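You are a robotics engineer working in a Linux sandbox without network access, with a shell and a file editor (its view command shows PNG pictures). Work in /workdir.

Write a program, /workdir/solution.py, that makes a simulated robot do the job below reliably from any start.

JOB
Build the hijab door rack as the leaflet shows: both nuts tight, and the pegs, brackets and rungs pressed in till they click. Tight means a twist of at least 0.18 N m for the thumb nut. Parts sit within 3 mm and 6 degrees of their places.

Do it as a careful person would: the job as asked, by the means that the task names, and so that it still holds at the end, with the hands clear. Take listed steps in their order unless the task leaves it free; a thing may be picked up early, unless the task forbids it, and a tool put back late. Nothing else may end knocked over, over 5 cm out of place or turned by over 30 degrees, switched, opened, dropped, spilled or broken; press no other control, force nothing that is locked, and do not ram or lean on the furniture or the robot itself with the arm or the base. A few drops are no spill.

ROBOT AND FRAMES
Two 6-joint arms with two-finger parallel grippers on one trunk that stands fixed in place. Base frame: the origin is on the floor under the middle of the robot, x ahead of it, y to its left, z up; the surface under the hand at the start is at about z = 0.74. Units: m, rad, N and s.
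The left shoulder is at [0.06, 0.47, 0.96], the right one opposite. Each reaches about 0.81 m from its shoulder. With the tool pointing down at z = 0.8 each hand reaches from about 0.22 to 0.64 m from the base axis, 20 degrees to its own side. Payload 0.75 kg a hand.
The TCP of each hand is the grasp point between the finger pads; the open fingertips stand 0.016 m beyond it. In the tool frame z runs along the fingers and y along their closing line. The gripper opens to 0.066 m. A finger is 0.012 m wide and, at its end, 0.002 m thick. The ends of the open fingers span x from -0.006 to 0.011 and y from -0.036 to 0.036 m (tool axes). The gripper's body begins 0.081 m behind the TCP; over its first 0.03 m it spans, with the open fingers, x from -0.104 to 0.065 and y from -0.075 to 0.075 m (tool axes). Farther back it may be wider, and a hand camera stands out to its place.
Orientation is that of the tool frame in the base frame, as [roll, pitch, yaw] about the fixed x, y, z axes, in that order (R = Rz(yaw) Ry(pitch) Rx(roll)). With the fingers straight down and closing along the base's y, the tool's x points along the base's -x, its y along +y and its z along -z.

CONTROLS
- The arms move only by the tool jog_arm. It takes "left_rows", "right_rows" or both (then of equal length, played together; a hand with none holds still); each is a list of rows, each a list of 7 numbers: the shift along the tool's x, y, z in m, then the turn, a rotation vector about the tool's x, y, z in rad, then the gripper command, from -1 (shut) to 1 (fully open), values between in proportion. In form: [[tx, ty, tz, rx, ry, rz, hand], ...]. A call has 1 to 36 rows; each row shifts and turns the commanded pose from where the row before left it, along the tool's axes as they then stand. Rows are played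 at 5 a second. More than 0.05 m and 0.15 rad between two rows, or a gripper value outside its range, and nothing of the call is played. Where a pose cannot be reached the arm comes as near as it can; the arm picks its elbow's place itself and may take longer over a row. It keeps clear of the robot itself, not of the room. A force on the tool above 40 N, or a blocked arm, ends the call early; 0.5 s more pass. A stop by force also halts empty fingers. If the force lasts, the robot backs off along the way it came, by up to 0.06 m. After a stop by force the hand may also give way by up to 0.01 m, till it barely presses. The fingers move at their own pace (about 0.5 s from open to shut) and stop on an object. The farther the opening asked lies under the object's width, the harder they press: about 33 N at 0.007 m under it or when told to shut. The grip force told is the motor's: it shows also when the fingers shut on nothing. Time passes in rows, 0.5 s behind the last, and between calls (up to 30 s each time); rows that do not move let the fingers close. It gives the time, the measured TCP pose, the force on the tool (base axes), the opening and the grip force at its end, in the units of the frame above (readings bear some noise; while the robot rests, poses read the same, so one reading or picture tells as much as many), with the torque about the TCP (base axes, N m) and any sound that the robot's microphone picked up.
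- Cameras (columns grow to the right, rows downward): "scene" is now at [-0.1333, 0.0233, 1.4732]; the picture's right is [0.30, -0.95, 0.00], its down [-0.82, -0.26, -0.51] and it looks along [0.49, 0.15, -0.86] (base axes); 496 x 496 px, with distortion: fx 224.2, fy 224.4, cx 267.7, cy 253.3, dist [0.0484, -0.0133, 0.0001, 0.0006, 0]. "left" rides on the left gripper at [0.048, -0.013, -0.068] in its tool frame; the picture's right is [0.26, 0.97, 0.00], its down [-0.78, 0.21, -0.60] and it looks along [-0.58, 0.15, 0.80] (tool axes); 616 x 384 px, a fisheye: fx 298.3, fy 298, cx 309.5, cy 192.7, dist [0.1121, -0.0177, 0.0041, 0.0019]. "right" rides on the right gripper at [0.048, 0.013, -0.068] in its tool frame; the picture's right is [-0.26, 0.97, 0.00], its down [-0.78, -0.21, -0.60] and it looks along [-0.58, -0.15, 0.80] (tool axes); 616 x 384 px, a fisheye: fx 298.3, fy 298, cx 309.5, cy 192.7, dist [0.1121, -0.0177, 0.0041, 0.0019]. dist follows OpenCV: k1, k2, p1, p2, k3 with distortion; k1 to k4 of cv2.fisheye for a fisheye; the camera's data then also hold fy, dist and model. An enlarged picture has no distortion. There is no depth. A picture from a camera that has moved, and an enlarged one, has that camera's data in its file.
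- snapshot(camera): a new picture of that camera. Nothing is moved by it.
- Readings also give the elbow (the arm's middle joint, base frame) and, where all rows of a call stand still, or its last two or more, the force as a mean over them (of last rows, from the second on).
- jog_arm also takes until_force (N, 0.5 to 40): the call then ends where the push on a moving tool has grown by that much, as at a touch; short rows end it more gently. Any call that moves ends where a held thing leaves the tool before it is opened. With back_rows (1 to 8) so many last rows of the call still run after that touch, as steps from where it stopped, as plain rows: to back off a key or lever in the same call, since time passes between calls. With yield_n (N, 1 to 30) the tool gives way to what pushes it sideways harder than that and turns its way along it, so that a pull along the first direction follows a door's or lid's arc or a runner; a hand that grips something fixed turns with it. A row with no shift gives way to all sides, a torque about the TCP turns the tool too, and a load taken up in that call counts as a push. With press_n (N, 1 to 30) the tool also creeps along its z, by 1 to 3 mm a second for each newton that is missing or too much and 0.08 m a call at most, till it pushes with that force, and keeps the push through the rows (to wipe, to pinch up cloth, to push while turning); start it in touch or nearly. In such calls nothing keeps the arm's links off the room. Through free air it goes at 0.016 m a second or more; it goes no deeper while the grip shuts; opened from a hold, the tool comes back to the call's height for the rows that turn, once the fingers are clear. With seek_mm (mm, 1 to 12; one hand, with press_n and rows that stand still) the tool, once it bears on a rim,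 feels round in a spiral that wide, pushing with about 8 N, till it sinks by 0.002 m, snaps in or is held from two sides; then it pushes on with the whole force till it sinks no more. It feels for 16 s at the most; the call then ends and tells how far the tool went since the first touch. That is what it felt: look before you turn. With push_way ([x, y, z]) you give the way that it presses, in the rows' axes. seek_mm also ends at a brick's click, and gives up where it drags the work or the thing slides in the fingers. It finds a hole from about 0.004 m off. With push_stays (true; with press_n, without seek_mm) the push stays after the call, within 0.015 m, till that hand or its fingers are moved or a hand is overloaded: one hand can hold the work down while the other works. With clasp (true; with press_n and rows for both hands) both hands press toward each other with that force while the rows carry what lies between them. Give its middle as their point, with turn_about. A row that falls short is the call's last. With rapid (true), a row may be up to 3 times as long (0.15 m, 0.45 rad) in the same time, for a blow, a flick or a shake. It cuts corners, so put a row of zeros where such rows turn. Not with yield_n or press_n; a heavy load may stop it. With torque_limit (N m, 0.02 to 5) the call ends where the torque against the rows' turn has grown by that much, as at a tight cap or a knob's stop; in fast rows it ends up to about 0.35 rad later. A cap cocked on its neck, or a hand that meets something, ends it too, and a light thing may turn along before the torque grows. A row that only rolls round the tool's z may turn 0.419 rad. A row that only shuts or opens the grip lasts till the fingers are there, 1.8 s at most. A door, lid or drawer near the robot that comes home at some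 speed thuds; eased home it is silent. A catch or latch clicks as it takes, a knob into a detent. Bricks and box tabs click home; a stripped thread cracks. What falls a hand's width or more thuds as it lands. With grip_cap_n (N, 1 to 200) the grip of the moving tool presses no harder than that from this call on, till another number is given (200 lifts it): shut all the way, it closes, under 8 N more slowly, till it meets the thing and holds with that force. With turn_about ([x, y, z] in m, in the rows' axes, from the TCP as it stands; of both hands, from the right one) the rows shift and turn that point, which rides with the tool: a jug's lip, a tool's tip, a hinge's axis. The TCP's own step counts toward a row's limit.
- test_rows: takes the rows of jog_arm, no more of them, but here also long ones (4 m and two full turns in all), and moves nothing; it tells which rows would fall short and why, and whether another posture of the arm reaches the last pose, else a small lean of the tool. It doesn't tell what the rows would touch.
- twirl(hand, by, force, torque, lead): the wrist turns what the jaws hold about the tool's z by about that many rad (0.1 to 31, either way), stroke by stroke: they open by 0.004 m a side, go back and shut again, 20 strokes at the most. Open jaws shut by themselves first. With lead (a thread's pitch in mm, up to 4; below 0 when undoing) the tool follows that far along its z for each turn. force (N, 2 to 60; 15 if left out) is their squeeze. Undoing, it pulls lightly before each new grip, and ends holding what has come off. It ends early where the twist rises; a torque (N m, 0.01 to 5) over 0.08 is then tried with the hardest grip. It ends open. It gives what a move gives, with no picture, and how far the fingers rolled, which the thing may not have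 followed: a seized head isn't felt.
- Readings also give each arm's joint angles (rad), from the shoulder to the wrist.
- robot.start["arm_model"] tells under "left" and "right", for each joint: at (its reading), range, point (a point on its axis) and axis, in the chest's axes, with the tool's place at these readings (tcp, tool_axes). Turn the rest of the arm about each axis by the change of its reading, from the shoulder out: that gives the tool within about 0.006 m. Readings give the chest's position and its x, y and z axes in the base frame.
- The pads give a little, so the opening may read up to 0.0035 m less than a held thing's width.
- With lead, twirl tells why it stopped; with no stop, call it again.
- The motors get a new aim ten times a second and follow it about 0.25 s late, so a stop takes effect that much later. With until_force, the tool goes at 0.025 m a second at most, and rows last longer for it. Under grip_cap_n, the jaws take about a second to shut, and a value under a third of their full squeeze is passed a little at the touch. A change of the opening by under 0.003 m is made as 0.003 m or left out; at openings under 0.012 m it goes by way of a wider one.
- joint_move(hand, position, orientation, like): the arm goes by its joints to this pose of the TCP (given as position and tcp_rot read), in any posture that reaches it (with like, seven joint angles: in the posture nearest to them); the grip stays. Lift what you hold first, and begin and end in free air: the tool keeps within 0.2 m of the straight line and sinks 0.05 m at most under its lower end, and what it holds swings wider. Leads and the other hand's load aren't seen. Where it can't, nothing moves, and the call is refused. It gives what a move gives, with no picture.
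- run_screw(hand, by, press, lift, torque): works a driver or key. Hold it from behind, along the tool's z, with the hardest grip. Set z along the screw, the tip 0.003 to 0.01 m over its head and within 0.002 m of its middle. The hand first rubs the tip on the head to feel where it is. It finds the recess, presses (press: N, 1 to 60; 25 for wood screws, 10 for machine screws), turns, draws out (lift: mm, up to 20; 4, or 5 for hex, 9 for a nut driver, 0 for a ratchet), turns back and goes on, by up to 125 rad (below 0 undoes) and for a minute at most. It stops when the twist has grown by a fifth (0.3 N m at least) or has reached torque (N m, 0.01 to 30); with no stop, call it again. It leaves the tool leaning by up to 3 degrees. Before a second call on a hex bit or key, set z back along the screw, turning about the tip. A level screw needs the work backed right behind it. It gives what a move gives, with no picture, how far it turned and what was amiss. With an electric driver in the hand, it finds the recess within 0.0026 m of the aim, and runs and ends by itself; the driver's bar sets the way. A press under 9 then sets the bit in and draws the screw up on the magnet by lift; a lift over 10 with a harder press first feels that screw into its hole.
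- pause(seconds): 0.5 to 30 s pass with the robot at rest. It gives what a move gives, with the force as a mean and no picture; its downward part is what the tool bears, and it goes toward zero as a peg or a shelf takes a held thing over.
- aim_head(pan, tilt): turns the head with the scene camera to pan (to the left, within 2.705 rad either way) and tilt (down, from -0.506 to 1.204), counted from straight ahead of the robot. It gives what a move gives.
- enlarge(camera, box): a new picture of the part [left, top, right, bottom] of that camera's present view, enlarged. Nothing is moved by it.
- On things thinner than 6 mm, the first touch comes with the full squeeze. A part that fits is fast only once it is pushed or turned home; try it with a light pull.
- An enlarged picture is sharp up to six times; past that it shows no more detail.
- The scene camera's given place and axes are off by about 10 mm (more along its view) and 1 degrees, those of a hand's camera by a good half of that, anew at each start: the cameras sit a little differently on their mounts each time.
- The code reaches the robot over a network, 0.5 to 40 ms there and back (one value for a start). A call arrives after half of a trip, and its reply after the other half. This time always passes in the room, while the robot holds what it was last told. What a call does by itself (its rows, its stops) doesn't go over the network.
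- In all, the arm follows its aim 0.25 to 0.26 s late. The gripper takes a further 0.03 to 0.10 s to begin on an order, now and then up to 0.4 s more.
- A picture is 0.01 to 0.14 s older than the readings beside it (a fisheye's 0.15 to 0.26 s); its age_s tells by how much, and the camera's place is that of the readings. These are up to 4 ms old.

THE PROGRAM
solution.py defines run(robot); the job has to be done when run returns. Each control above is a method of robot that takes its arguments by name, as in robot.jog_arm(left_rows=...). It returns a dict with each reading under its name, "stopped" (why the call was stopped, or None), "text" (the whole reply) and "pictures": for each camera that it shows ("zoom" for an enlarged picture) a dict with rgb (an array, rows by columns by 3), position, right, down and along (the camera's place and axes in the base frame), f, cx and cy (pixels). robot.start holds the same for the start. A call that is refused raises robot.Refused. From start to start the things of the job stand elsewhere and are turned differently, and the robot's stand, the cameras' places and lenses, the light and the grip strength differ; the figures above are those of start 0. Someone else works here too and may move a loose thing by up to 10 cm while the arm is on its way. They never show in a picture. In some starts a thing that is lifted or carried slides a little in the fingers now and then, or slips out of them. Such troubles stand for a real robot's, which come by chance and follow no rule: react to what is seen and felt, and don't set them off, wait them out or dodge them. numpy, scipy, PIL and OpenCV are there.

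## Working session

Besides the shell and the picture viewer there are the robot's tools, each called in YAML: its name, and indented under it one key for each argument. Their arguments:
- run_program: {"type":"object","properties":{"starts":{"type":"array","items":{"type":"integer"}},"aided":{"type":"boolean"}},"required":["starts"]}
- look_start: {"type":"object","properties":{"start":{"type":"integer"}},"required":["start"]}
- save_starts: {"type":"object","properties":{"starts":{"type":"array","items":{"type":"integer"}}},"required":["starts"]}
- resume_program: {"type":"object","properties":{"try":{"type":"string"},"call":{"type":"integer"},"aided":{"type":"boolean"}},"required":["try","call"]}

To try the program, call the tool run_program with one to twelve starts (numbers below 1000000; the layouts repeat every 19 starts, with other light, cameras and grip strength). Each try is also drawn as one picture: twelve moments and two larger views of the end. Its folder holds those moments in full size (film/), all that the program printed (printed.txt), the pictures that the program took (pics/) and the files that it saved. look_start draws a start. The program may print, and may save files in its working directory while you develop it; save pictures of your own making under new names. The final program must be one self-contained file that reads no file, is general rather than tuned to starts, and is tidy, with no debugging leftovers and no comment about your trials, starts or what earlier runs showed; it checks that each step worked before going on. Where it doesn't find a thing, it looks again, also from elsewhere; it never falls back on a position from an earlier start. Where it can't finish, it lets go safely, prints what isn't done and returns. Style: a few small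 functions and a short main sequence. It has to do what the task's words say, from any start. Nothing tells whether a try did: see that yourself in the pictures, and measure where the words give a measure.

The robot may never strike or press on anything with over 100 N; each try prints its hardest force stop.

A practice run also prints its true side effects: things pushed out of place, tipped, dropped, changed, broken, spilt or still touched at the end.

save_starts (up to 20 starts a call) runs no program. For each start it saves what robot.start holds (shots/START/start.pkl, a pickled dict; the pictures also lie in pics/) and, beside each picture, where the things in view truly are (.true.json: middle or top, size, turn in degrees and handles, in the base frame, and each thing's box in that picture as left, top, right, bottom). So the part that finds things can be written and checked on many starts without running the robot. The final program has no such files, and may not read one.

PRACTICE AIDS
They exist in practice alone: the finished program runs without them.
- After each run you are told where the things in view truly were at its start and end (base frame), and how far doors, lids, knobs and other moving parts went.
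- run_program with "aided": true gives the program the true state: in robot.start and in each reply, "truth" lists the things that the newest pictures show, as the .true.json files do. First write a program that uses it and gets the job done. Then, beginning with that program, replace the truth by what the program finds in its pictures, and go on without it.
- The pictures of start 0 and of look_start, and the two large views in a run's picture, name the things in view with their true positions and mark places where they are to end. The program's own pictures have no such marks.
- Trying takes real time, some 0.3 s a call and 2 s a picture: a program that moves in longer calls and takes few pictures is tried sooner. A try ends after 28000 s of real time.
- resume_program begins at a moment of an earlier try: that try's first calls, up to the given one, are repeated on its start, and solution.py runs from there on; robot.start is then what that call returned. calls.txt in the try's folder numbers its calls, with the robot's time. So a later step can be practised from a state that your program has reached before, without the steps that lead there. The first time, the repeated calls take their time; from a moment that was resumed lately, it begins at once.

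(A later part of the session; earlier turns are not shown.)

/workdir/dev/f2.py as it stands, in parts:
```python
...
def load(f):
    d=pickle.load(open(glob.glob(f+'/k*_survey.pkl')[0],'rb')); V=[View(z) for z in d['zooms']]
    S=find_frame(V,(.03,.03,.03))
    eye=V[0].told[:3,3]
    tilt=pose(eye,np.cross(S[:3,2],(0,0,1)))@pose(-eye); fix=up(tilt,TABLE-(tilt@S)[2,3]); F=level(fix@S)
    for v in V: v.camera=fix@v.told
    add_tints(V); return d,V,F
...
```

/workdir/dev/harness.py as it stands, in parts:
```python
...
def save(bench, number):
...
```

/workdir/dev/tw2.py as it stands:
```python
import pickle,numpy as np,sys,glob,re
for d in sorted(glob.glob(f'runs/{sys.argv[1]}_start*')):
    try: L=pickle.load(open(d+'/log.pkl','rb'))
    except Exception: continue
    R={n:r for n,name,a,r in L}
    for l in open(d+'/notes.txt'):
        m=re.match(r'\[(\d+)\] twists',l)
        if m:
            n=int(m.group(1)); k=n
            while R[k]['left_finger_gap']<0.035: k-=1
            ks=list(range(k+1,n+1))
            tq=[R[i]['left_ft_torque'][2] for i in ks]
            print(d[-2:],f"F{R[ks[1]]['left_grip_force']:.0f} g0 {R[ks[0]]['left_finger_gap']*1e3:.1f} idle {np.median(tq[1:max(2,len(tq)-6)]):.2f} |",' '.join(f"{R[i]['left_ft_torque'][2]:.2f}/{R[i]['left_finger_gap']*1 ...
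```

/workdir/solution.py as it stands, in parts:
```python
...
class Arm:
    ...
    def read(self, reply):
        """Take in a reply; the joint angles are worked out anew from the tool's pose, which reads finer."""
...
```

View /workdir/runs/055_start177/film.png

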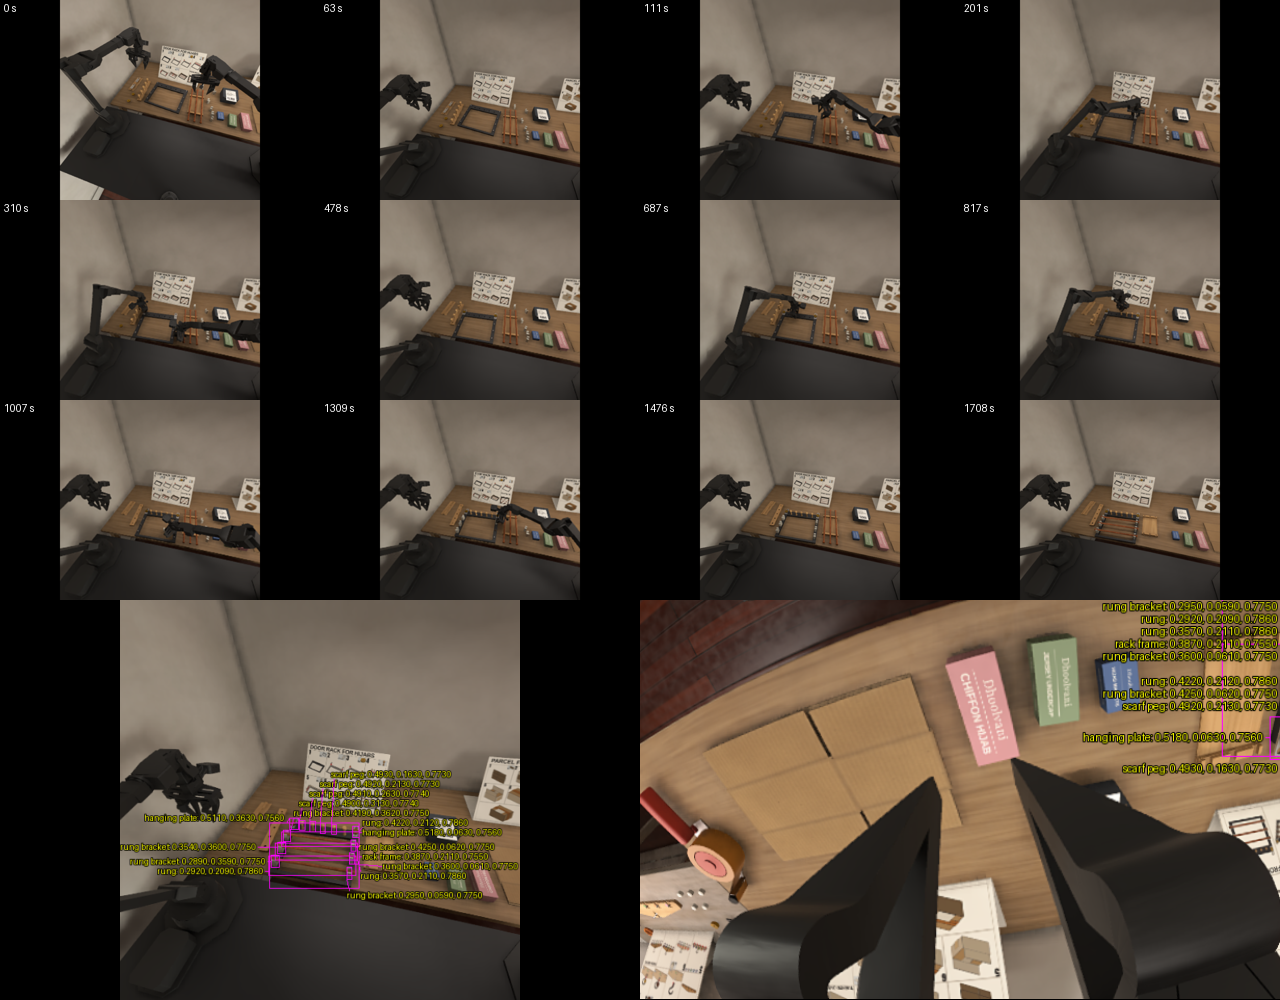

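```bash
cd /workdir && python3 - <<'E'
from PIL import Image,ImageDraw
import glob,json,numpy as np
out=Image.new('RGB',(1500,4*250))
for i,d in enumerate(sorted(glob.glob('runs/055_*'))):
    z=sorted(glob.glob(d+'/pics/*zoom*.png'),key=lambda f:int(f.split('/')[-1].split('_')[0]))[-3]
    im=Image.open(z); j=json.load(open(z[:-4]+'.json'))
    def px(p):
        q=np.array(p)-j['position']; w=q@j['along']; return j['cx']+j['f']*(q@j['right'])/w, j['cy']+j['f']*(q@j['down'])/w
    u,v=px((.51,.22,.76))
    c=im.crop((int(u-150),int(v-75),int(u+150),int(v+75))).resize((500,250),Image.BICUBIC)
    ImageDraw.Draw(c).text((3,3),d[-3:],fill='yellow'); out.paste(c,(i%3*500,i//3*250))
out.save('/tmp/ends.png')
E
sed -n 1316,1372p runs/055_start177/calls.txt | awk '{printf "%s:%s:%s ", $1,$2,substr($4,1,5)}'; ls runs/055_start177/pics | grep png | awk -F_ '$1>1310' | tr '\n' ' '
```

```text
1316:1556.6:snaps 1317:1556.6:enlar 1318:1556.6:enlar 1319:1556.6:enlar 1320:1567.3:jog_a 1321:1568.4:pause 1322:1568.4:snaps 1323:1569.5:jog_a 1324:1570.2:jog_a 1325:1570.9:jog_a 1326:1571.7:jog_a 1327:1572.4:jog_a 1328:1573.1:jog_a 1329:1574.2:jog_a 1330:1575.5:jog_a 1331:1585.0:jog_a 1332:1586.7:jog_a 1333:1587.7:pause 1334:1587.7:snaps 1335:1589.1:jog_a 1336:1589.8:jog_a 1337:1590.5:jog_a 1338:1591.3:jog_a 1339:1592.0:jog_a 1340:1592.9:jog_a 1341:1593.8:jog_a 1342:1594.7:jog_a 1343:1595.6:jog_a 1344:1596.5:jog_a 1345:1597.3:jog_a 1346:1598.3:pause 1347:1598.3:snaps 1348:1599.7:jog_a 1349:1601.0:jog_a 1350:1607.9:jog_a 1351:1608.9:pause 1352:1608.9:snaps 1353:1610.3:jog_a 1354:1611.0:jog_a 1355:1611.8:jog_a 1356:1612.5:jog_a 1357:1613.2:jog_a 1358:1614.1:jog_a 1359:1615.0:jog_a 1360:1615.9:jog_a 1361:1616.8:jog_a 1362:1617.6:jog_a 1363:1618.7:jog_a 1364:1619.8:jog_a 1365:1620.8:pause 1366:1620.8:snaps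 1367:1626.5:jog_a 1368:1627.2:joint 1369:1628.2:aim_h 1370:1628.2:snaps 1371:1628.2:enlar 1372:1628.3:enlar 1311_scene.png 1312_zoom.png 1313_zoom.png 1314_zoom.png 1317_left.png 1332_left.png 1350_left.png 1355_left.png 1371_left.png 1376_scene.png 1377_zoom.png 1378_zoom.png 1379_zoom.png 1382_left.png 1394_left.png 1407_left.png 1412_left.png 1426_left.png 1430_scene.png 1431_zoom.png 1432_zoom.png 1433_zoom.png 1436_right.png 1457_right.png 1467_right.png 1474_left.png 1489_left.png 
```

View /tmp/ends.png

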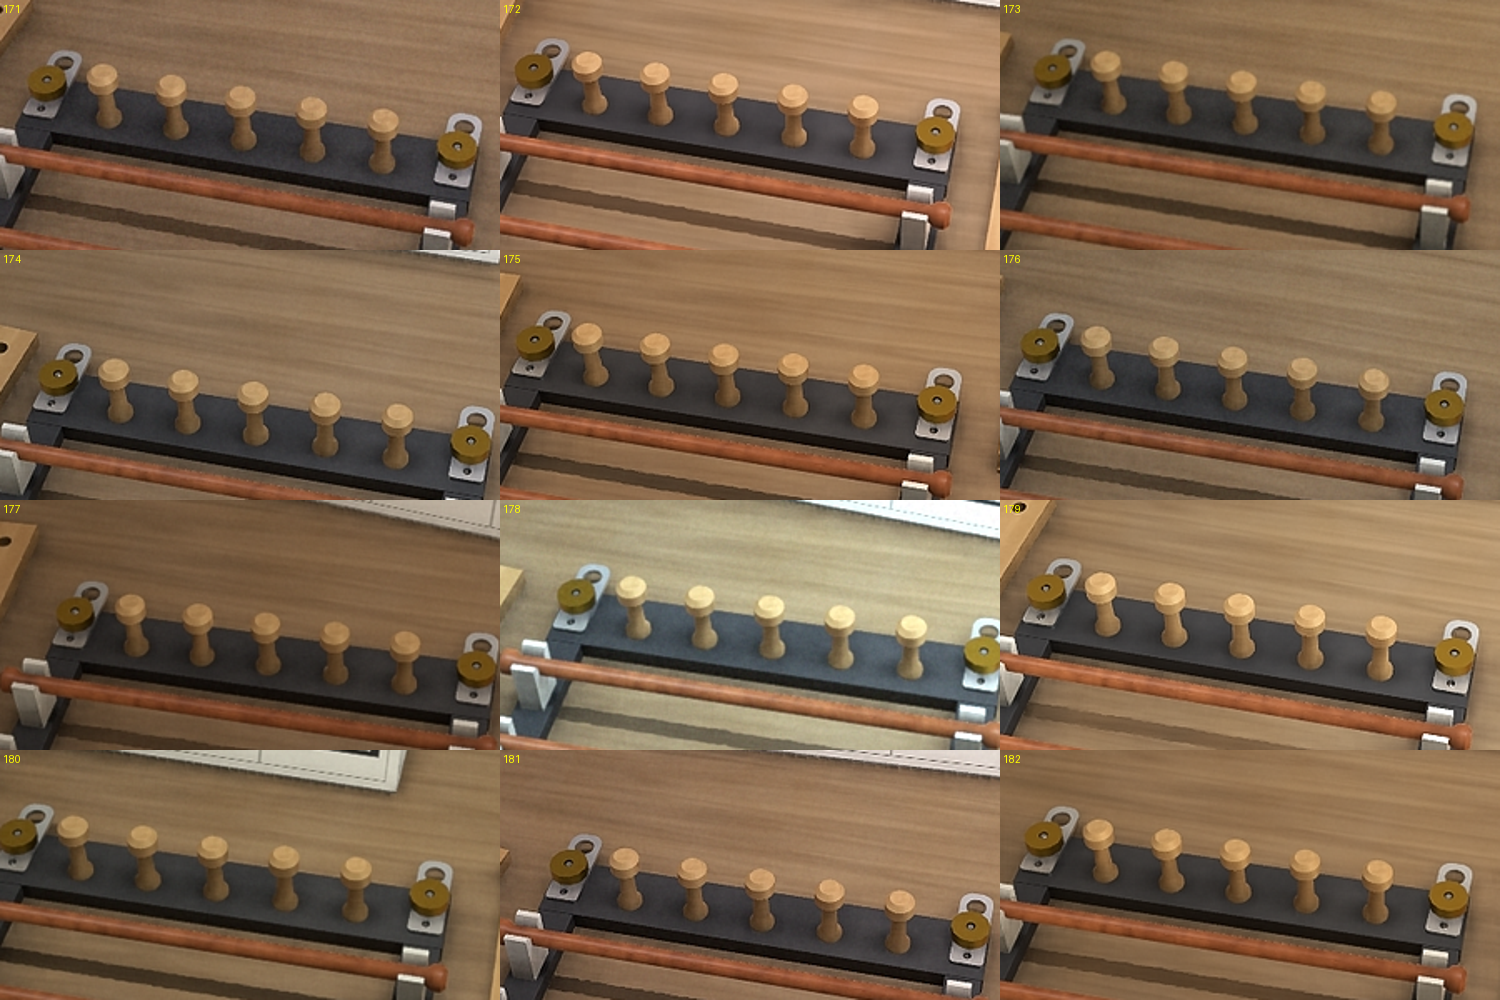

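```bash
cd /workdir && sed -n 1135,1200p runs/055_start177/calls.txt | awk '{printf "%s:%s:%s ", $1,$2,substr($4,1,5)}'; echo; ls runs/055_start177/pics | grep png | sort -n | awk -F_ '$1>1150 && $1<1312' | tr '\n' ' '; for d in runs/055_*; do echo -n "${d: -3}:$(grep -c aim_head $d/calls.txt) "; done
```

```text
1135:1354.4:jog_a 1136:1355.1:jog_a 1137:1356.2:jog_a 1138:1356.9:jog_a 1139:1357.6:jog_a 1140:1358.3:jog_a 1141:1359.5:jog_a 1142:1360.2:jog_a 1143:1360.9:jog_a 1144:1361.6:jog_a 1145:1362.3:jog_a 1146:1363.0:jog_a 1147:1364.0:jog_a 1148:1364.7:jog_a 1149:1365.7:pause 1150:1365.7:snaps 1151:1367.6:jog_a 1152:1368.5:jog_a 1153:1370.1:jog_a 1154:1371.1:pause 1155:1371.1:snaps 1156:1372.5:jog_a 1157:1373.2:jog_a 1158:1374.0:jog_a 1159:1374.8:jog_a 1160:1375.5:jog_a 1161:1376.2:jog_a 1162:1377.1:jog_a 1163:1378.0:jog_a 1164:1378.9:jog_a 1165:1379.8:jog_a 1166:1380.8:jog_a 1167:1381.7:jog_a 1168:1382.6:jog_a 1169:1383.7:jog_a 1170:1384.7:pause 1171:1386.2:jog_a 1172:1386.9:joint 1173:1389.1:joint 1174:1390.1:pause 1175:1391.0:jog_a 1176:1391.7:jog_a 1177:1392.4:joint 1178:1393.2:joint 1179:1394.2:aim_h 1180:1394.2:snaps 1181:1394.2:enlar 1182:1394.2:enlar 1183:1394.3:enlar 1184:1403.0:jog_a 1185:1404.0:pause 1186:1404.0:snaps 1187:1405.3:jog_a 1188:1406.0:jog_a 1189:1406.7:jog_a 1190:1407.5:jog_a 1191:1408.2:jog_a 1192:1409.1:jog_a 1193:1410.0:jog_a 1194:1410.9:jog_a 1195:1411.6:jog_a 1196:1412.8:jog_a 1197:1413.9:jog_a 1198:1414.9:pause 1199:1414.9:snaps 1200:1421.2:jog_a 
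1153_right.png 1158_right.png 1175_right.png 1178_right.png 1189_right.png 1207_right.png 1212_right.png 1238_scene.png 1239_zoom.png 1240_zoom.png 1241_zoom.png 1244_left.png 1257_left.png 1262_right.png 1278_right.png 1289_right.png 1294_right.png 1307_right.png 1311_scene.png 171:8 172:10 173:8 174:8 175:8 176:8 177:9 178:8 179:8 180:9 181:10 182:9 
```

```bash
cd /workdir && for s in 171 172 180 181 182; do echo "$s: $(awk '$4=="aim_head"{printf "%s(%s,prev %s %s %s) ", $1,$2,substr(c,1,5),substr(b,1,5),substr(a,1,5)} {c=b;b=a;a=$4}' runs/055_start$s/calls.txt | cut -d')' -f5-)"; done; cmp solution.py runs/055_start171/solution.py && echo same
```

```text
171:  488(643.1,prev jog_a jog_a joint) 1156(1379.1,prev snaps jog_a joint) 1206(1443.6,prev snaps jog_a joint) 1265(1519.5,prev snaps jog_a joint) 
172:  337(441.7,prev jog_a joint joint) 342(445.3,prev enlar enlar enlar) 537(716.3,prev jog_a jog_a joint) 1125(1388.6,prev snaps jog_a joint) 1183(1460.0,prev snaps jog_a joint) 1249(1547.4,prev snaps jog_a joint) 
180:  549(706.3,prev jog_a jog_a joint) 794(956.4,prev jog_a joint joint) 1268(1537.5,prev snaps jog_a joint) 1324(1608.4,prev snaps jog_a joint) 1396(1696.3,prev snaps jog_a joint) 
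181:  321(424.2,prev jog_a joint joint) 326(427.6,prev enlar enlar enlar) 532(704.9,prev jog_a jog_a joint) 1209(1440.5,prev snaps jog_a joint) 1280(1526.3,prev snaps jog_a joint) 1336(1603.4,prev snaps jog_a joint) 
182:  489(654.1,prev jog_a jog_a joint) 704(877.6,prev jog_a joint joint) 1177(1432.5,prev snaps jog_a joint) 1240(1512.5,prev snaps jog_a joint) 1304(1593.9,prev snaps jog_a joint) 
same
```

run_program:
  starts: [183,184,185,186,187,188,189]

```text
start 183: the program ran to its end; ended at 1544 s after 1261 calls; force stops 0; side effects: none; picture: runs/056_start183/film.png
truly, at the start (base frame, m): rack frame middle [0.487, 0.218, 0.755], turned -99.0 degrees; hanging plate middle [0.495, 0.564, 0.755], turned -92.0 degrees; hanging plate middle [0.593, 0.561, 0.755], turned -92.0 degrees; rung bracket middle [0.297, -0.078, 0.761], turned -114.0 degrees; rung bracket middle [0.502, -0.207, 0.761], turned -75.0 degrees; rung bracket middle [0.562, -0.182, 0.761], turned -57.0 degrees; rung bracket middle [0.497, -0.152, 0.761], turned -112.0 degrees; rung bracket middle [0.542, -0.143, 0.761], turned -91.0 degrees; rung bracket middle [0.671, -0.16, 0.761], turned -63.0 degrees; rung middle [0.5, 0.004, 0.759], turned 1.0 degrees; rung middle [0.5, -0.044, 0.759], turned 1.0 degrees; rung middle [0.501, -0.092, 0.759], turned 1.0 degrees; scarf peg middle [0.317, 0.463, 0.773], turned 88.0 degrees; scarf peg middle [0.371, 0.462, 0.773], turned 88.0 degrees; scarf peg middle [0.425, 0.46, 0.773], turned 88.0 degrees; scarf peg middle [0.479, 0.458, 0.773], turned 88.0 degrees
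truly, at the end (base frame, m): rack frame middle [0.383, 0.218, 0.755], turned -89.0 degrees; hanging plate middle [0.513, 0.07, 0.756], turned -90.0 degrees; hanging plate middle [0.508, 0.37, 0.756], turned -90.0 degrees; rung bracket middle [0.416, 0.369, 0.775], turned -90.0 degrees; rung bracket middle [0.291, 0.067, 0.775], turned -88.0 degrees; rung bracket middle [0.286, 0.367, 0.775], turned 92.0 degrees; rung bracket middle [0.421, 0.069, 0.775], turned -89.0 degrees; rung bracket middle [0.356, 0.068, 0.775], turned -89.0 degrees; rung bracket middle [0.351, 0.368, 0.775], turned -90.0 degrees; rung middle [0.418, 0.219, 0.786], turned -89.0 degrees; rung middle [0.353, 0.218, 0.786], turned -89.0 degrees; rung middle [0.288, 0.217, 0.786], turned 91.0 degrees; scarf peg middle [0.486, 0.32, 0.774], turned 60.0 degrees; scarf peg middle [0.487, 0.27, 0.773], turned 62.0 degrees; scarf peg middle [0.488, 0.22, 0.773], turned 62.0 degrees; scarf peg middle [0.489, 0.17, 0.773], turned 61.0 degrees

start 184: the program ran to its end; ended at 1604 s after 1332 calls; force stops 0; side effects: none; picture: runs/056_start184/film.png
truly, at the start (base frame, m): rack frame middle [0.469, 0.211, 0.755], turned -95.0 degrees; hanging plate middle [0.461, 0.542, 0.755], turned -85.0 degrees; hanging plate middle [0.559, 0.551, 0.755], turned -85.0 degrees; rung bracket middle [0.314, -0.178, 0.761], turned -89.0 degrees; rung bracket middle [0.344, -0.14, 0.761], turned -94.0 degrees; rung bracket middle [0.407, -0.137, 0.761], turned -54.0 degrees; rung bracket middle [0.434, -0.188, 0.761], turned -106.0 degrees; rung bracket middle [0.671, -0.124, 0.761], turned -58.0 degrees; rung bracket middle [0.677, -0.163, 0.761], turned -92.0 degrees; rung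 middle [0.465, 0.003, 0.759], turned 0.0 degrees; rung middle [0.465, -0.045, 0.759], turned 0.0 degrees; rung middle [0.465, -0.093, 0.759], turned 0.0 degrees; scarf peg middle [0.368, 0.442, 0.773], turned 91.0 degrees; scarf peg middle [0.422, 0.442, 0.773], turned 91.0 degrees; scarf peg middle [0.476, 0.443, 0.773], turned 91.0 degrees; scarf peg middle [0.53, 0.443, 0.773], turned 91.0 degrees
truly, at the end (base frame, m): rack frame middle [0.385, 0.22, 0.755], turned -90.0 degrees; hanging plate middle [0.513, 0.07, 0.756], turned -91.0 degrees; hanging plate middle [0.512, 0.37, 0.756], turned -90.0 degrees; rung bracket middle [0.421, 0.07, 0.775], turned -90.0 degrees; rung bracket middle [0.356, 0.07, 0.775], turned -90.0 degrees; rung bracket middle [0.291, 0.069, 0.775], turned -89.0 degrees; rung bracket middle [0.29, 0.369, 0.775], turned -90.0 degrees; rung bracket middle [0.355, 0.37, 0.775], turned -89.0 degrees; rung bracket middle [0.42, 0.37, 0.775], turned -90.0 degrees; rung middle [0.42, 0.22, 0.786], turned -90.0 degrees; rung middle [0.355, 0.22, 0.786], turned -90.0 degrees; rung middle [0.29, 0.219, 0.786], turned 90.0 degrees; scarf peg middle [0.49, 0.32, 0.773], turned 60.0 degrees; scarf peg middle [0.49, 0.27, 0.774], turned 62.0 degrees; scarf peg middle [0.49, 0.22, 0.774], turned 59.0 degrees; scarf peg middle [0.491, 0.17, 0.773], turned 61.0 degrees

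start 185: the program ran to its end; ended at 1662 s after 1368 calls; force stops 0; side effects: none; picture: runs/056_start185/film.png
truly, at the start (base frame, m): rack frame middle [0.414, 0.199, 0.755], turned -89.0 degrees; hanging plate middle [0.479, 0.568, 0.755], turned -90.0 degrees; hanging plate middle [0.577, 0.567, 0.755], turned -90.0 degrees; rung bracket middle [0.302, -0.131, 0.761], turned -126.0 degrees; rung bracket middle [0.408, -0.191, 0.761], turned -98.0 degrees; rung bracket middle [0.517, -0.184, 0.761], turned -106.0 degrees; rung bracket middle [0.404, -0.145, 0.761], turned -120.0 degrees; rung bracket middle [0.564, -0.193, 0.761], turned -98.0 degrees; rung bracket middle [0.603, -0.136, 0.761], turned -110.0 degrees; rung middle [0.465, 0.003, 0.759], turned 0.0 degrees; rung middle [0.465, -0.045, 0.759], turned 0.0 degrees; rung middle [0.465, -0.093, 0.759], turned 0.0 degrees; scarf peg middle [0.408, 0.435, 0.773], turned 87.0 degrees; scarf peg middle [0.462, 0.432, 0.773], turned 87.0 degrees; scarf peg middle [0.516, 0.429, 0.773], turned 87.0 degrees; scarf peg middle [0.57, 0.426, 0.773], turned 87.0 degrees
truly, at the end (base frame, m): rack frame middle [0.381, 0.22, 0.755], turned -91.0 degrees; hanging plate middle [0.506, 0.067, 0.756], turned -92.0 degrees; hanging plate middle [0.51, 0.367, 0.756], turned -91.0 degrees; rung bracket middle [0.414, 0.069, 0.775], turned -90.0 degrees; rung bracket middle [0.284, 0.071, 0.775], turned -91.0 degrees; rung bracket middle [0.289, 0.371, 0.775], turned -91.0 degrees; rung bracket middle [0.349, 0.07, 0.775], turned -91.0 degrees; rung bracket middle [0.354, 0.37, 0.775], turned 89.0 degrees; rung bracket middle [0.419, 0.369, 0.775], turned -91.0 degrees; rung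 middle [0.416, 0.219, 0.786], turned -91.0 degrees; rung middle [0.351, 0.22, 0.786], turned -91.0 degrees; rung middle [0.286, 0.221, 0.786], turned 89.0 degrees; scarf peg middle [0.487, 0.268, 0.773], turned 59.0 degrees; scarf peg middle [0.486, 0.218, 0.773], turned 60.0 degrees; scarf peg middle [0.485, 0.168, 0.774], turned 61.0 degrees; scarf peg middle [0.485, 0.118, 0.774], turned 58.0 degrees

start 186: the program ran to its end; ended at 1572 s after 1305 calls; force stops 0; side effects: none; picture: runs/056_start186/film.png
truly, at the start (base frame, m): rack frame middle [0.411, 0.178, 0.755], turned -89.0 degrees; hanging plate middle [0.427, 0.507, 0.755], turned -66.0 degrees; hanging plate middle [0.516, 0.547, 0.755], turned -66.0 degrees; rung bracket middle [0.319, -0.231, 0.761], turned -84.0 degrees; rung bracket middle [0.315, -0.192, 0.761], turned -100.0 degrees; rung bracket middle [0.391, -0.203, 0.761], turned -88.0 degrees; rung bracket middle [0.44, -0.199, 0.761], turned -109.0 degrees; rung bracket middle [0.513, -0.222, 0.761], turned -79.0 degrees; rung bracket middle [0.687, -0.184, 0.761], turned -121.0 degrees; rung middle [0.455, -0.032, 0.759], turned 4.0 degrees; rung middle [0.459, -0.08, 0.759], turned 4.0 degrees; rung middle [0.462, -0.128, 0.759], turned 4.0 degrees; scarf peg middle [0.342, 0.389, 0.773], turned 89.0 degrees; scarf peg middle [0.396, 0.387, 0.773], turned 89.0 degrees; scarf peg middle [0.45, 0.386, 0.773], turned 89.0 degrees; scarf peg middle [0.504, 0.385, 0.773], turned 89.0 degrees
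truly, at the end (base frame, m): rack frame middle [0.36, 0.171, 0.755], turned -90.0 degrees; hanging plate middle [0.487, 0.021, 0.756], turned -91.0 degrees; hanging plate middle [0.487, 0.321, 0.756], turned -90.0 degrees; rung bracket middle [0.265, 0.021, 0.775], turned -90.0 degrees; rung bracket middle [0.395, 0.022, 0.775], turned -90.0 degrees; rung bracket middle [0.33, 0.021, 0.775], turned -90.0 degrees; rung bracket middle [0.265, 0.321, 0.775], turned -90.0 degrees; rung bracket middle [0.33, 0.321, 0.775], turned 90.0 degrees; rung bracket middle [0.395, 0.322, 0.775], turned -90.0 degrees; rung middle [0.395, 0.172, 0.786], turned -90.0 degrees; rung middle [0.265, 0.171, 0.786], turned 90.0 degrees; rung middle [0.33, 0.171, 0.786], turned 90.0 degrees; scarf peg middle [0.465, 0.272, 0.773], turned 90.0 degrees; scarf peg middle [0.465, 0.222, 0.774], turned 60.0 degrees; scarf peg middle [0.465, 0.172, 0.773], turned 59.0 degrees; scarf peg middle [0.465, 0.122, 0.774], turned 61.0 degrees

start 187: the program ran to its end; ended at 1656 s after 1354 calls; force stops 0; side effects: none; picture: runs/056_start187/film.png
truly, at the start (base frame, m): rack frame middle [0.519, 0.223, 0.755], turned -92.0 degrees; hanging plate middle [0.477, 0.545, 0.755], turned -80.0 degrees; hanging plate middle [0.573, 0.562, 0.755], turned -80.0 degrees; rung bracket middle [0.338, -0.19, 0.761], turned -127.0 degrees; rung bracket middle [0.427, -0.183, 0.761], turned -92.0 degrees; rung bracket middle [0.442, -0.144, 0.761], turned -80.0 degrees; rung bracket middle [0.502, -0.167, 0.761], turned -104.0 degrees; rung bracket middle [0.664, -0.073, 0.761], turned -94.0 degrees; rung bracket middle [0.559, -0.192, 0.761], turned -94.0 degrees;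 rung middle [0.464, -0.001, 0.759], turned -2.0 degrees; rung middle [0.462, -0.049, 0.759], turned -2.0 degrees; rung middle [0.461, -0.097, 0.759], turned -2.0 degrees; scarf peg middle [0.355, 0.449, 0.773], turned 90.0 degrees; scarf peg middle [0.409, 0.449, 0.773], turned 90.0 degrees; scarf peg middle [0.463, 0.449, 0.773], turned 90.0 degrees; scarf peg middle [0.517, 0.449, 0.773], turned 90.0 degrees
truly, at the end (base frame, m): rack frame middle [0.396, 0.222, 0.755], turned -90.0 degrees; hanging plate middle [0.524, 0.072, 0.756], turned -90.0 degrees; hanging plate middle [0.521, 0.372, 0.756], turned -91.0 degrees; rung bracket middle [0.367, 0.072, 0.775], turned -90.0 degrees; rung bracket middle [0.432, 0.072, 0.775], turned -90.0 degrees; rung bracket middle [0.302, 0.071, 0.775], turned -89.0 degrees; rung bracket middle [0.299, 0.371, 0.775], turned -90.0 degrees; rung bracket middle [0.429, 0.372, 0.775], turned -90.0 degrees; rung bracket middle [0.364, 0.372, 0.775], turned 90.0 degrees; rung middle [0.431, 0.222, 0.786], turned -90.0 degrees; rung middle [0.366, 0.222, 0.786], turned -90.0 degrees; rung middle [0.301, 0.221, 0.786], turned 90.0 degrees; scarf peg middle [0.5, 0.323, 0.774], turned 60.0 degrees; scarf peg middle [0.5, 0.273, 0.773], turned 59.0 degrees; scarf peg middle [0.501, 0.223, 0.773], turned 61.0 degrees; scarf peg middle [0.501, 0.173, 0.774], turned 60.0 degrees

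start 188: the program ran to its end; ended at 1835 s after 1438 calls; force stops 0; side effects: none; picture: runs/056_start188/film.png
truly, at the start (base frame, m): rack frame middle [0.486, 0.226, 0.755], turned -92.0 degrees; hanging plate middle [0.488, 0.566, 0.755], turned -99.0 degrees; hanging plate middle [0.585, 0.552, 0.755], turned -99.0 degrees; rung bracket middle [0.298, -0.153, 0.761], turned -129.0 degrees; rung bracket middle [0.47, -0.201, 0.761], turned -109.0 degrees; rung bracket middle [0.349, -0.15, 0.761], turned -64.0 degrees; rung bracket middle [0.507, -0.163, 0.761], turned -77.0 degrees; rung bracket middle [0.598, -0.181, 0.761], turned -97.0 degrees; rung bracket middle [0.531, -0.208, 0.761], turned -95.0 degrees; rung middle [0.49, 0.027, 0.759], turned 1.0 degrees; rung middle [0.49, -0.021, 0.759], turned 1.0 degrees; rung middle [0.491, -0.069, 0.759], turned 1.0 degrees; scarf peg middle [0.367, 0.436, 0.773], turned 95.0 degrees; scarf peg middle [0.421, 0.441, 0.773], turned 95.0 degrees; scarf peg middle [0.474, 0.446, 0.773], turned 95.0 degrees; scarf peg middle [0.528, 0.451, 0.773], turned 95.0 degrees
truly, at the end (base frame, m): rack frame middle [0.386, 0.211, 0.755], turned -90.0 degrees; hanging plate middle [0.513, 0.06, 0.756], turned -91.0 degrees; hanging plate middle [0.514, 0.36, 0.756], turned -90.0 degrees; rung bracket middle [0.421, 0.061, 0.775], turned -90.0 degrees; rung bracket middle [0.356, 0.061, 0.775], turned -90.0 degrees; rung bracket middle [0.291, 0.061, 0.775], turned -90.0 degrees; rung bracket middle [0.292, 0.361, 0.775], turned 90.0 degrees; rung bracket middle [0.422, 0.361, 0.775], turned 90.0 degrees; rung bracket middle [0.357, 0.361, 0.775], turned 90.0 degrees; rung middle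 [0.421, 0.211, 0.786], turned -90.0 degrees; rung middle [0.356, 0.211, 0.786], turned -90.0 degrees; rung middle [0.291, 0.211, 0.786], turned 90.0 degrees; scarf peg middle [0.492, 0.31, 0.774], turned 60.0 degrees; scarf peg middle [0.491, 0.26, 0.774], turned 60.0 degrees; scarf peg middle [0.491, 0.21, 0.773], turned 61.0 degrees; scarf peg middle [0.491, 0.16, 0.773], turned 61.0 degrees

start 189: the program ran to its end; ended at 1744 s after 1448 calls; force stops 0; side effects: none; picture: runs/056_start189/film.png
truly, at the start (base frame, m): rack frame middle [0.427, 0.226, 0.755], turned -82.0 degrees; hanging plate middle [0.525, 0.58, 0.755], turned -101.0 degrees; hanging plate middle [0.621, 0.56, 0.755], turned -101.0 degrees; rung bracket middle [0.293, -0.174, 0.761], turned -110.0 degrees; rung bracket middle [0.503, -0.19, 0.761], turned -116.0 degrees; rung bracket middle [0.35, -0.156, 0.761], turned -122.0 degrees; rung bracket middle [0.474, -0.15, 0.761], turned -95.0 degrees; rung bracket middle [0.667, -0.04, 0.761], turned -67.0 degrees; rung bracket middle [0.672, -0.164, 0.761], turned -88.0 degrees; rung middle [0.445, -0.002, 0.759], turned 5.0 degrees; rung middle [0.449, -0.05, 0.759], turned 5.0 degrees; rung middle [0.453, -0.098, 0.759], turned 5.0 degrees; scarf peg middle [0.352, 0.453, 0.773], turned 91.0 degrees; scarf peg middle [0.406, 0.454, 0.773], turned 91.0 degrees; scarf peg middle [0.46, 0.455, 0.773], turned 91.0 degrees; scarf peg middle [0.514, 0.456, 0.773], turned 91.0 degrees
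truly, at the end (base frame, m): rack frame middle [0.388, 0.229, 0.755], turned -89.0 degrees; hanging plate middle [0.514, 0.38, 0.756], turned -89.0 degrees; hanging plate middle [0.517, 0.08, 0.756], turned -90.0 degrees; rung bracket middle [0.295, 0.078, 0.775], turned -88.0 degrees; rung bracket middle [0.292, 0.378, 0.775], turned -90.0 degrees; rung bracket middle [0.36, 0.079, 0.775], turned -90.0 degrees; rung bracket middle [0.425, 0.08, 0.775], turned -89.0 degrees; rung bracket middle [0.357, 0.379, 0.775], turned -90.0 degrees; rung bracket middle [0.422, 0.38, 0.775], turned -90.0 degrees; rung middle [0.423, 0.23, 0.786], turned -89.0 degrees; rung middle [0.358, 0.229, 0.786], turned -90.0 degrees; rung middle [0.293, 0.228, 0.786], turned 91.0 degrees; scarf peg middle [0.493, 0.33, 0.773], turned 63.0 degrees; scarf peg middle [0.493, 0.28, 0.774], turned 61.0 degrees; scarf peg middle [0.493, 0.23, 0.774], turned 60.0 degrees; scarf peg middle [0.494, 0.18, 0.774], turned 58.0 degrees
```

```bash
cd /workdir && for d in runs/056_*; do echo "${d: -3} printed=$(wc -c < $d/printed.txt): $(awk '$4=="aim_head"{printf "%s(%s,%s) ", $1,$2,substr(b,1,5)} {c=b;b=a;a=$4}' $d/calls.txt | cut -d')' -f5-)"; done; python3 - <<'E'
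from PIL import Image,ImageDraw
import glob,json,numpy as np
out=Image.new('RGB',(1500,3*250))
for i,d in enumerate(sorted(glob.glob('runs/056_*'))):
    z=sorted(glob.glob(d+'/pics/*zoom*.png'),key=lambda f:int(f.split('/')[-1].split('_')[0]))[-3]
    im=Image.open(z); j=json.load(open(z[:-4]+'.json'))
    def px(p):
        q=np.array(p)-j['position']; w=q@j['along']; return j['cx']+j['f']*(q@j['right'])/w, j['cy']+j['f']*(q@j['down'])/w
    u,v=px((.51,.22,.76) if d[-3:]!='186' else (.485,.17,.76))
    c=im.crop((int(u-160),int(v-80),int(u+160),int(v+80))).resize((500,250),Image.BICUBIC)
    ImageDraw.Draw(c).text((3,3),d[-3:],fill='yellow'); out.paste(c,(i%3*500,i//3*250))
out.save('/tmp/ends.png')
# pictures before each retry
rows=[]
for d in sorted(glob.glob('runs/055_*')+glob.glob('runs/056_*')):
    L=[l.split() for l in open(d+'/calls.txt') if l[0].isdigit()]
    for k,l in enumerate(L):
        if l[3]=='aim_head' and L[k-1][3]=='joint_move' and L[k-2][3]=='joint_move' and k>90:
            t=float(l[1]); print(d[-3:],l[0],t,' '.join(x[3][:3] for x in L[k-24:k]))
E
cat runs/055_start172/pics/001_*.json 2>/dev/null | head -c 500; ls runs/055_start172/pics | head -3
```

```text
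183 printed=0:  487(655.0,jog_a) 1075(1304.1,jog_a) 1131(1379.0,jog_a) 1203(1468.5,jog_a) 
184 printed=0:  549(706.0,jog_a) 1152(1375.8,jog_a) 1216(1455.7,jog_a) 1276(1531.2,jog_a) 
185 printed=0:  501(665.9,jog_a) 1172(1410.3,jog_a) 1234(1489.6,jog_a) 1307(1578.8,jog_a) 
186 printed=0:  516(679.8,jog_a) 1129(1344.0,jog_a) 1193(1427.0,jog_a) 1253(1504.6,jog_a) 
187 printed=0:  527(694.9,jog_a) 1178(1421.4,jog_a) 1235(1496.1,jog_a) 1297(1579.4,jog_a) 
188 printed=0:  487(669.1,jog_a) 1181(1459.8,jog_a) 1206(1495.7,joint) 1211(1499.0,enlar) 1221(1531.2,jog_a) 1239(1554.5,joint) 1244(1558.2,enlar) 1262(1612.3,jog_a) 1315(1672.0,jog_a) 1385(1763.4,jog_a) 
189 printed=0:  529(681.7,jog_a) 775(928.2,joint) 1260(1499.2,jog_a) 1321(1574.9,jog_a) 1379(1655.2,jog_a) 
172 337 441.7 jog jog jog jog pau sna jog joi jog jog jog joi jog pau sna pau jog jog joi joi pau jog joi joi
177 1179 1394.2 sna jog jog jog jog jog jog jog jog jog jog jog jog jog jog pau jog joi joi pau jog jog joi joi
180 794 956.4 jog jog jog jog jog jog jog jog jog jog pau sna jog pau sna pau jog jog joi joi pau jog joi joi
181 321 424.2 jog jog jog jog pau sna jog joi jog jog jog joi jog pau sna pau jog jog joi joi pau jog joi joi
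182 704 877.6 jog jog jog jog jog jog jog jog jog jog pau sna jog pau sna pau jog jog joi joi pau jog joi joi
188 1206 1495.7 sna enl enl enl jog pau sna jog jog jog jog jog jog jog jog pau jog joi joi pau jog jog joi joi
188 1239 1554.5 enl jog pau sna jog joi aim sna enl enl enl jog pau sna pau jog jog joi joi pau jog jog joi joi
189 775 928.2 jog jog jog jog jog jog jog jog jog jog pau sna jog pau sna pau jog jog joi joi pau jog joi joi
{"position": [0.3876, 0.3895, 1.0841], "right": [-0.2564, 0.9666, 0.0056], "down": [0.7863, 0.2053, 0.5827], "along": [0.562, 0.1538, -0.8127], "f": 298.3, "cx": 309.5, "cy": 192.7, "fy": 298.0, "dist": [0.1121, -0.0177, 0.0041, 0.0019], "model": "fisheye", "age_s": 0.235}000_left.json
000_left.png
000_right.json
```

View /tmp/ends.png

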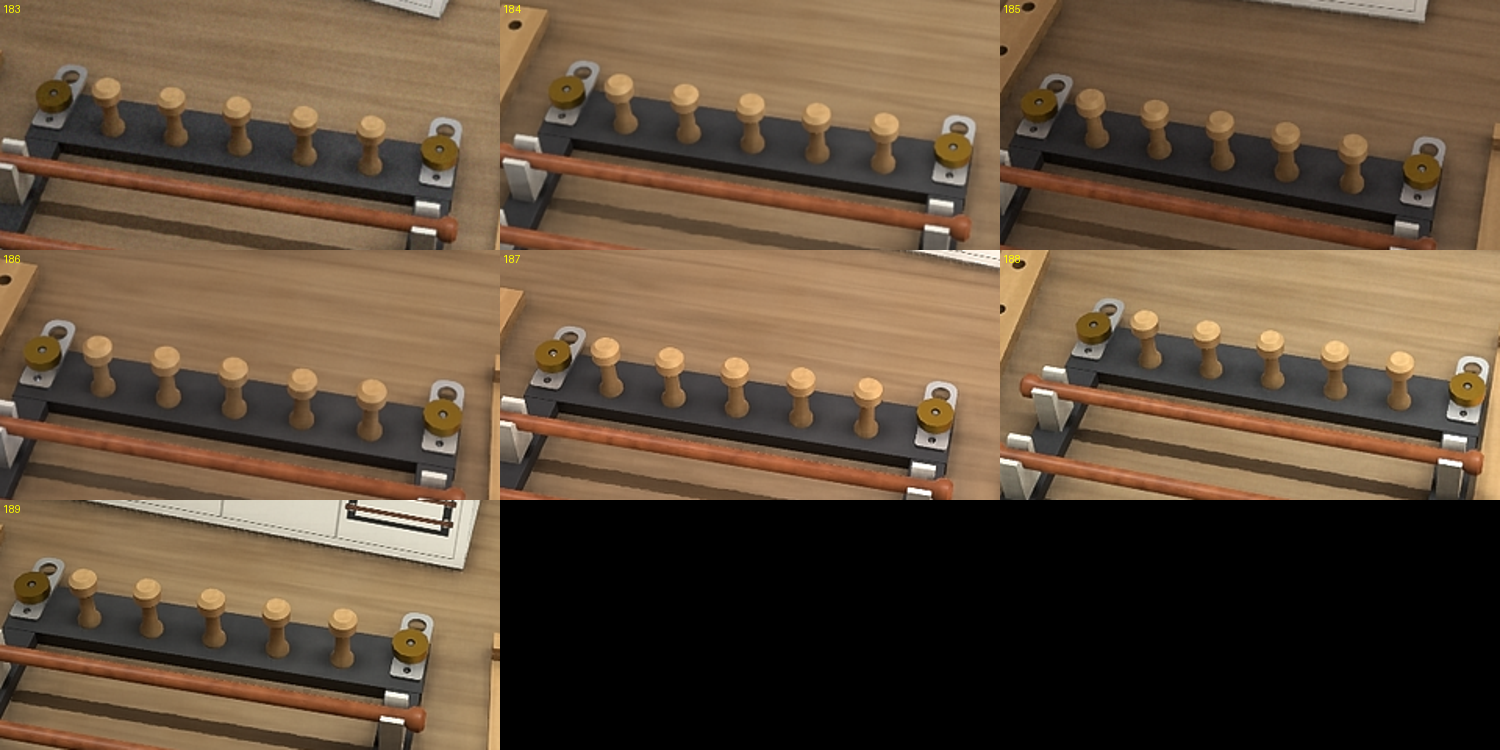

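```bash
cd /workdir && python3 - <<'E'
from PIL import Image,ImageDraw
import glob,os
ev=[('055_start172',337),('055_start181',321),('055_start180',794),('055_start182',704),('056_start189',775),('056_start188',1206),('056_start188',1239)]
tiles=[]
for d,n in ev:
    L=[l.split() for l in open(f'runs/{d}/calls.txt') if l[0].isdigit()]
    k=sum(1 for l in L if int(l[0])<=n and l[3]=='aim_head')
    P=sorted(glob.glob(f'runs/{d}/pics/*.png'),key=lambda f:int(os.path.basename(f).split('_')[0]))
    sc=[i for i,f in enumerate(P) if f.endswith('scene.png') and not os.path.basename(f).startswith('000')]
    i=sc[k-1]
    for f in (P[i-2],P[i-1]) if d[-3:] in('180','182','189') else (P[i-1],):
        im=Image.open(f).convert('RGB').resize((493,307)); ImageDraw.Draw(im).text((3,3),d[-3:]+' '+os.path.basename(f),fill='yellow'); tiles.append(im)
    if d[-3:]=='188':
        f=P[i+3]; im=Image.open(f).convert('RGB').crop((0,0,496,307)); ImageDraw.Draw(im).text((3,3),d[-3:]+' '+os.path.basename(f),fill='yellow'); tiles.append(im)
out=Image.new('RGB',(493*3,307*4))
for i,t in enumerate(tiles): out.paste(t,(i%3*493,i//3*307))
out.save('/tmp/re.png')
E
```

```text
(no output)
```

View /tmp/re.png

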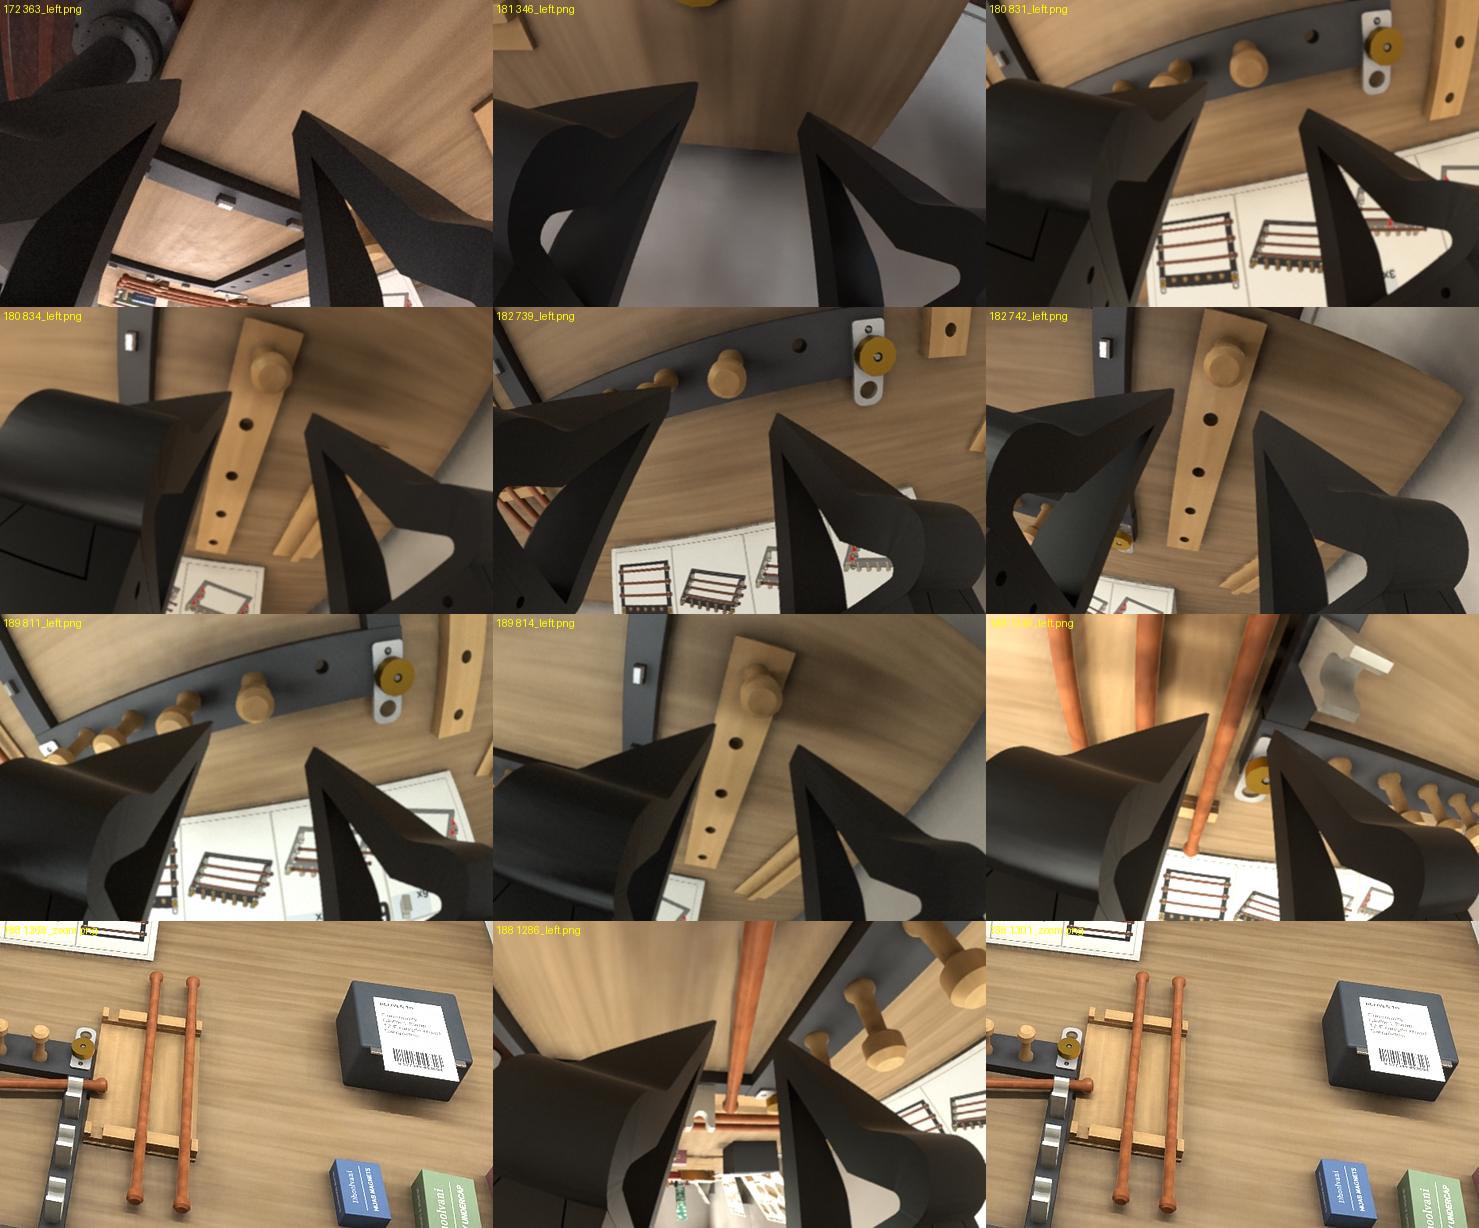

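```bash
cd /workdir && cmp solution.py runs/056_start189/solution.py && cmp solution.py runs/055_start171/solution.py && echo identical; grep -n -E '\b(open|note|show|keep|save|where)\(|truth|DEV|pickle|TODO' solution.py; echo ---; grep -n -E '^(import|from) |print\(' solution.py; echo ---; grep -n '#' solution.py | grep -v -- '-----' | cut -c1-150; echo ---; sed -n 1,14p solution.py; python3 - <<'E'
import ast,re
s=open('/workdir/solution.py').read(); t=ast.parse(s)
names=[n.name for n in ast.walk(t) if isinstance(n,(ast.FunctionDef,ast.ClassDef))]+[x.id for n in t.body if isinstance(n,ast.Assign) for tg in n.targets for x in ast.walk(tg) if isinstance(x,ast.Name)]
print('unused:',[n for n in names if len(re.findall(r'\b'+n+r'\b',s))<2 and not n.startswith('__')])
E
python3 dev/tw2.py 050 | awk '{print $NF}' | cut -d/ -f1 | sort -n | sed -n '1p;$p'
```

```text
identical
150:            near[near] = np.where(slope < 0, t, 0).max(1).clip(0) < np.where(slope > 0, t, 1).min(1).clip(None, 1)
262:        return offsets[2:-2] + np.where(peak, fine, 0), np.where(peak, mid ** 2 / (mid ** 2 + faint ** 2), 0)
283:        return np.where(seen, maps[layer, v, u], beyond).mean(1)
607:        return np.where(far > 0.596, np.inf, (np.maximum(terms, 0) ** 2).sum(0))
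---
8:from collections import namedtuple
9:from contextlib import suppress
10:from functools import lru_cache
11:from operator import itemgetter
13:import cv2
14:import numpy as np
15:from scipy.optimize import least_squares
16:from scipy.spatial import ConvexHull, cKDTree
17:from scipy.spatial.transform import Rotation
1691:    print(f'Stopped because {trouble}. Not done:', ', '.join(kind.name for kind, _ in STEPS[done:]))
---
531:# Per joint: sag and play (fixed, and per metre of lever), room kept to its limits, and stiffness (N m / rad).
822:TILES = [(0.21, 0.23), (0.52, 0.18), (-0.13, 0.22)]  # strips of the table: middle and half width along y
1001:# Where a hand looks at the frame from: x, y, z from its middle (mm), yaw and tilt (degrees).
1009:YARD = grid((0.1, 0.07, 0.04, 0), (-0.085, -0.05, -0.015))  # spots inside the frame to lay a part ready
1508:STROKE = 2.6  # the wrist rolls this far to either side (rad)
1509:TIGHT = 0.28  # N m over the idle twist; 0.18 is asked, the rest allows for the joints' friction
---
"""Build the hijab door rack: two plates, two thumb nuts, five pegs, six brackets and three rungs, in that order.

The head's camera finds the frame and the parts by fitting models of their edges. Each arm learns the errors of its
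readings by looking at the frame. Every part is then seen from near by, taken, seen in the fingers together with its
seat, felt into it and made fast: the nuts by their twist, the rest by a press till it clicks. A step that fails its
check is tried again after a new look.
"""
from collections import namedtuple
from contextlib import suppress
from functools import lru_cache
from operator import itemgetter

import cv2
import numpy as np
unused: []
0.35
0.49
```

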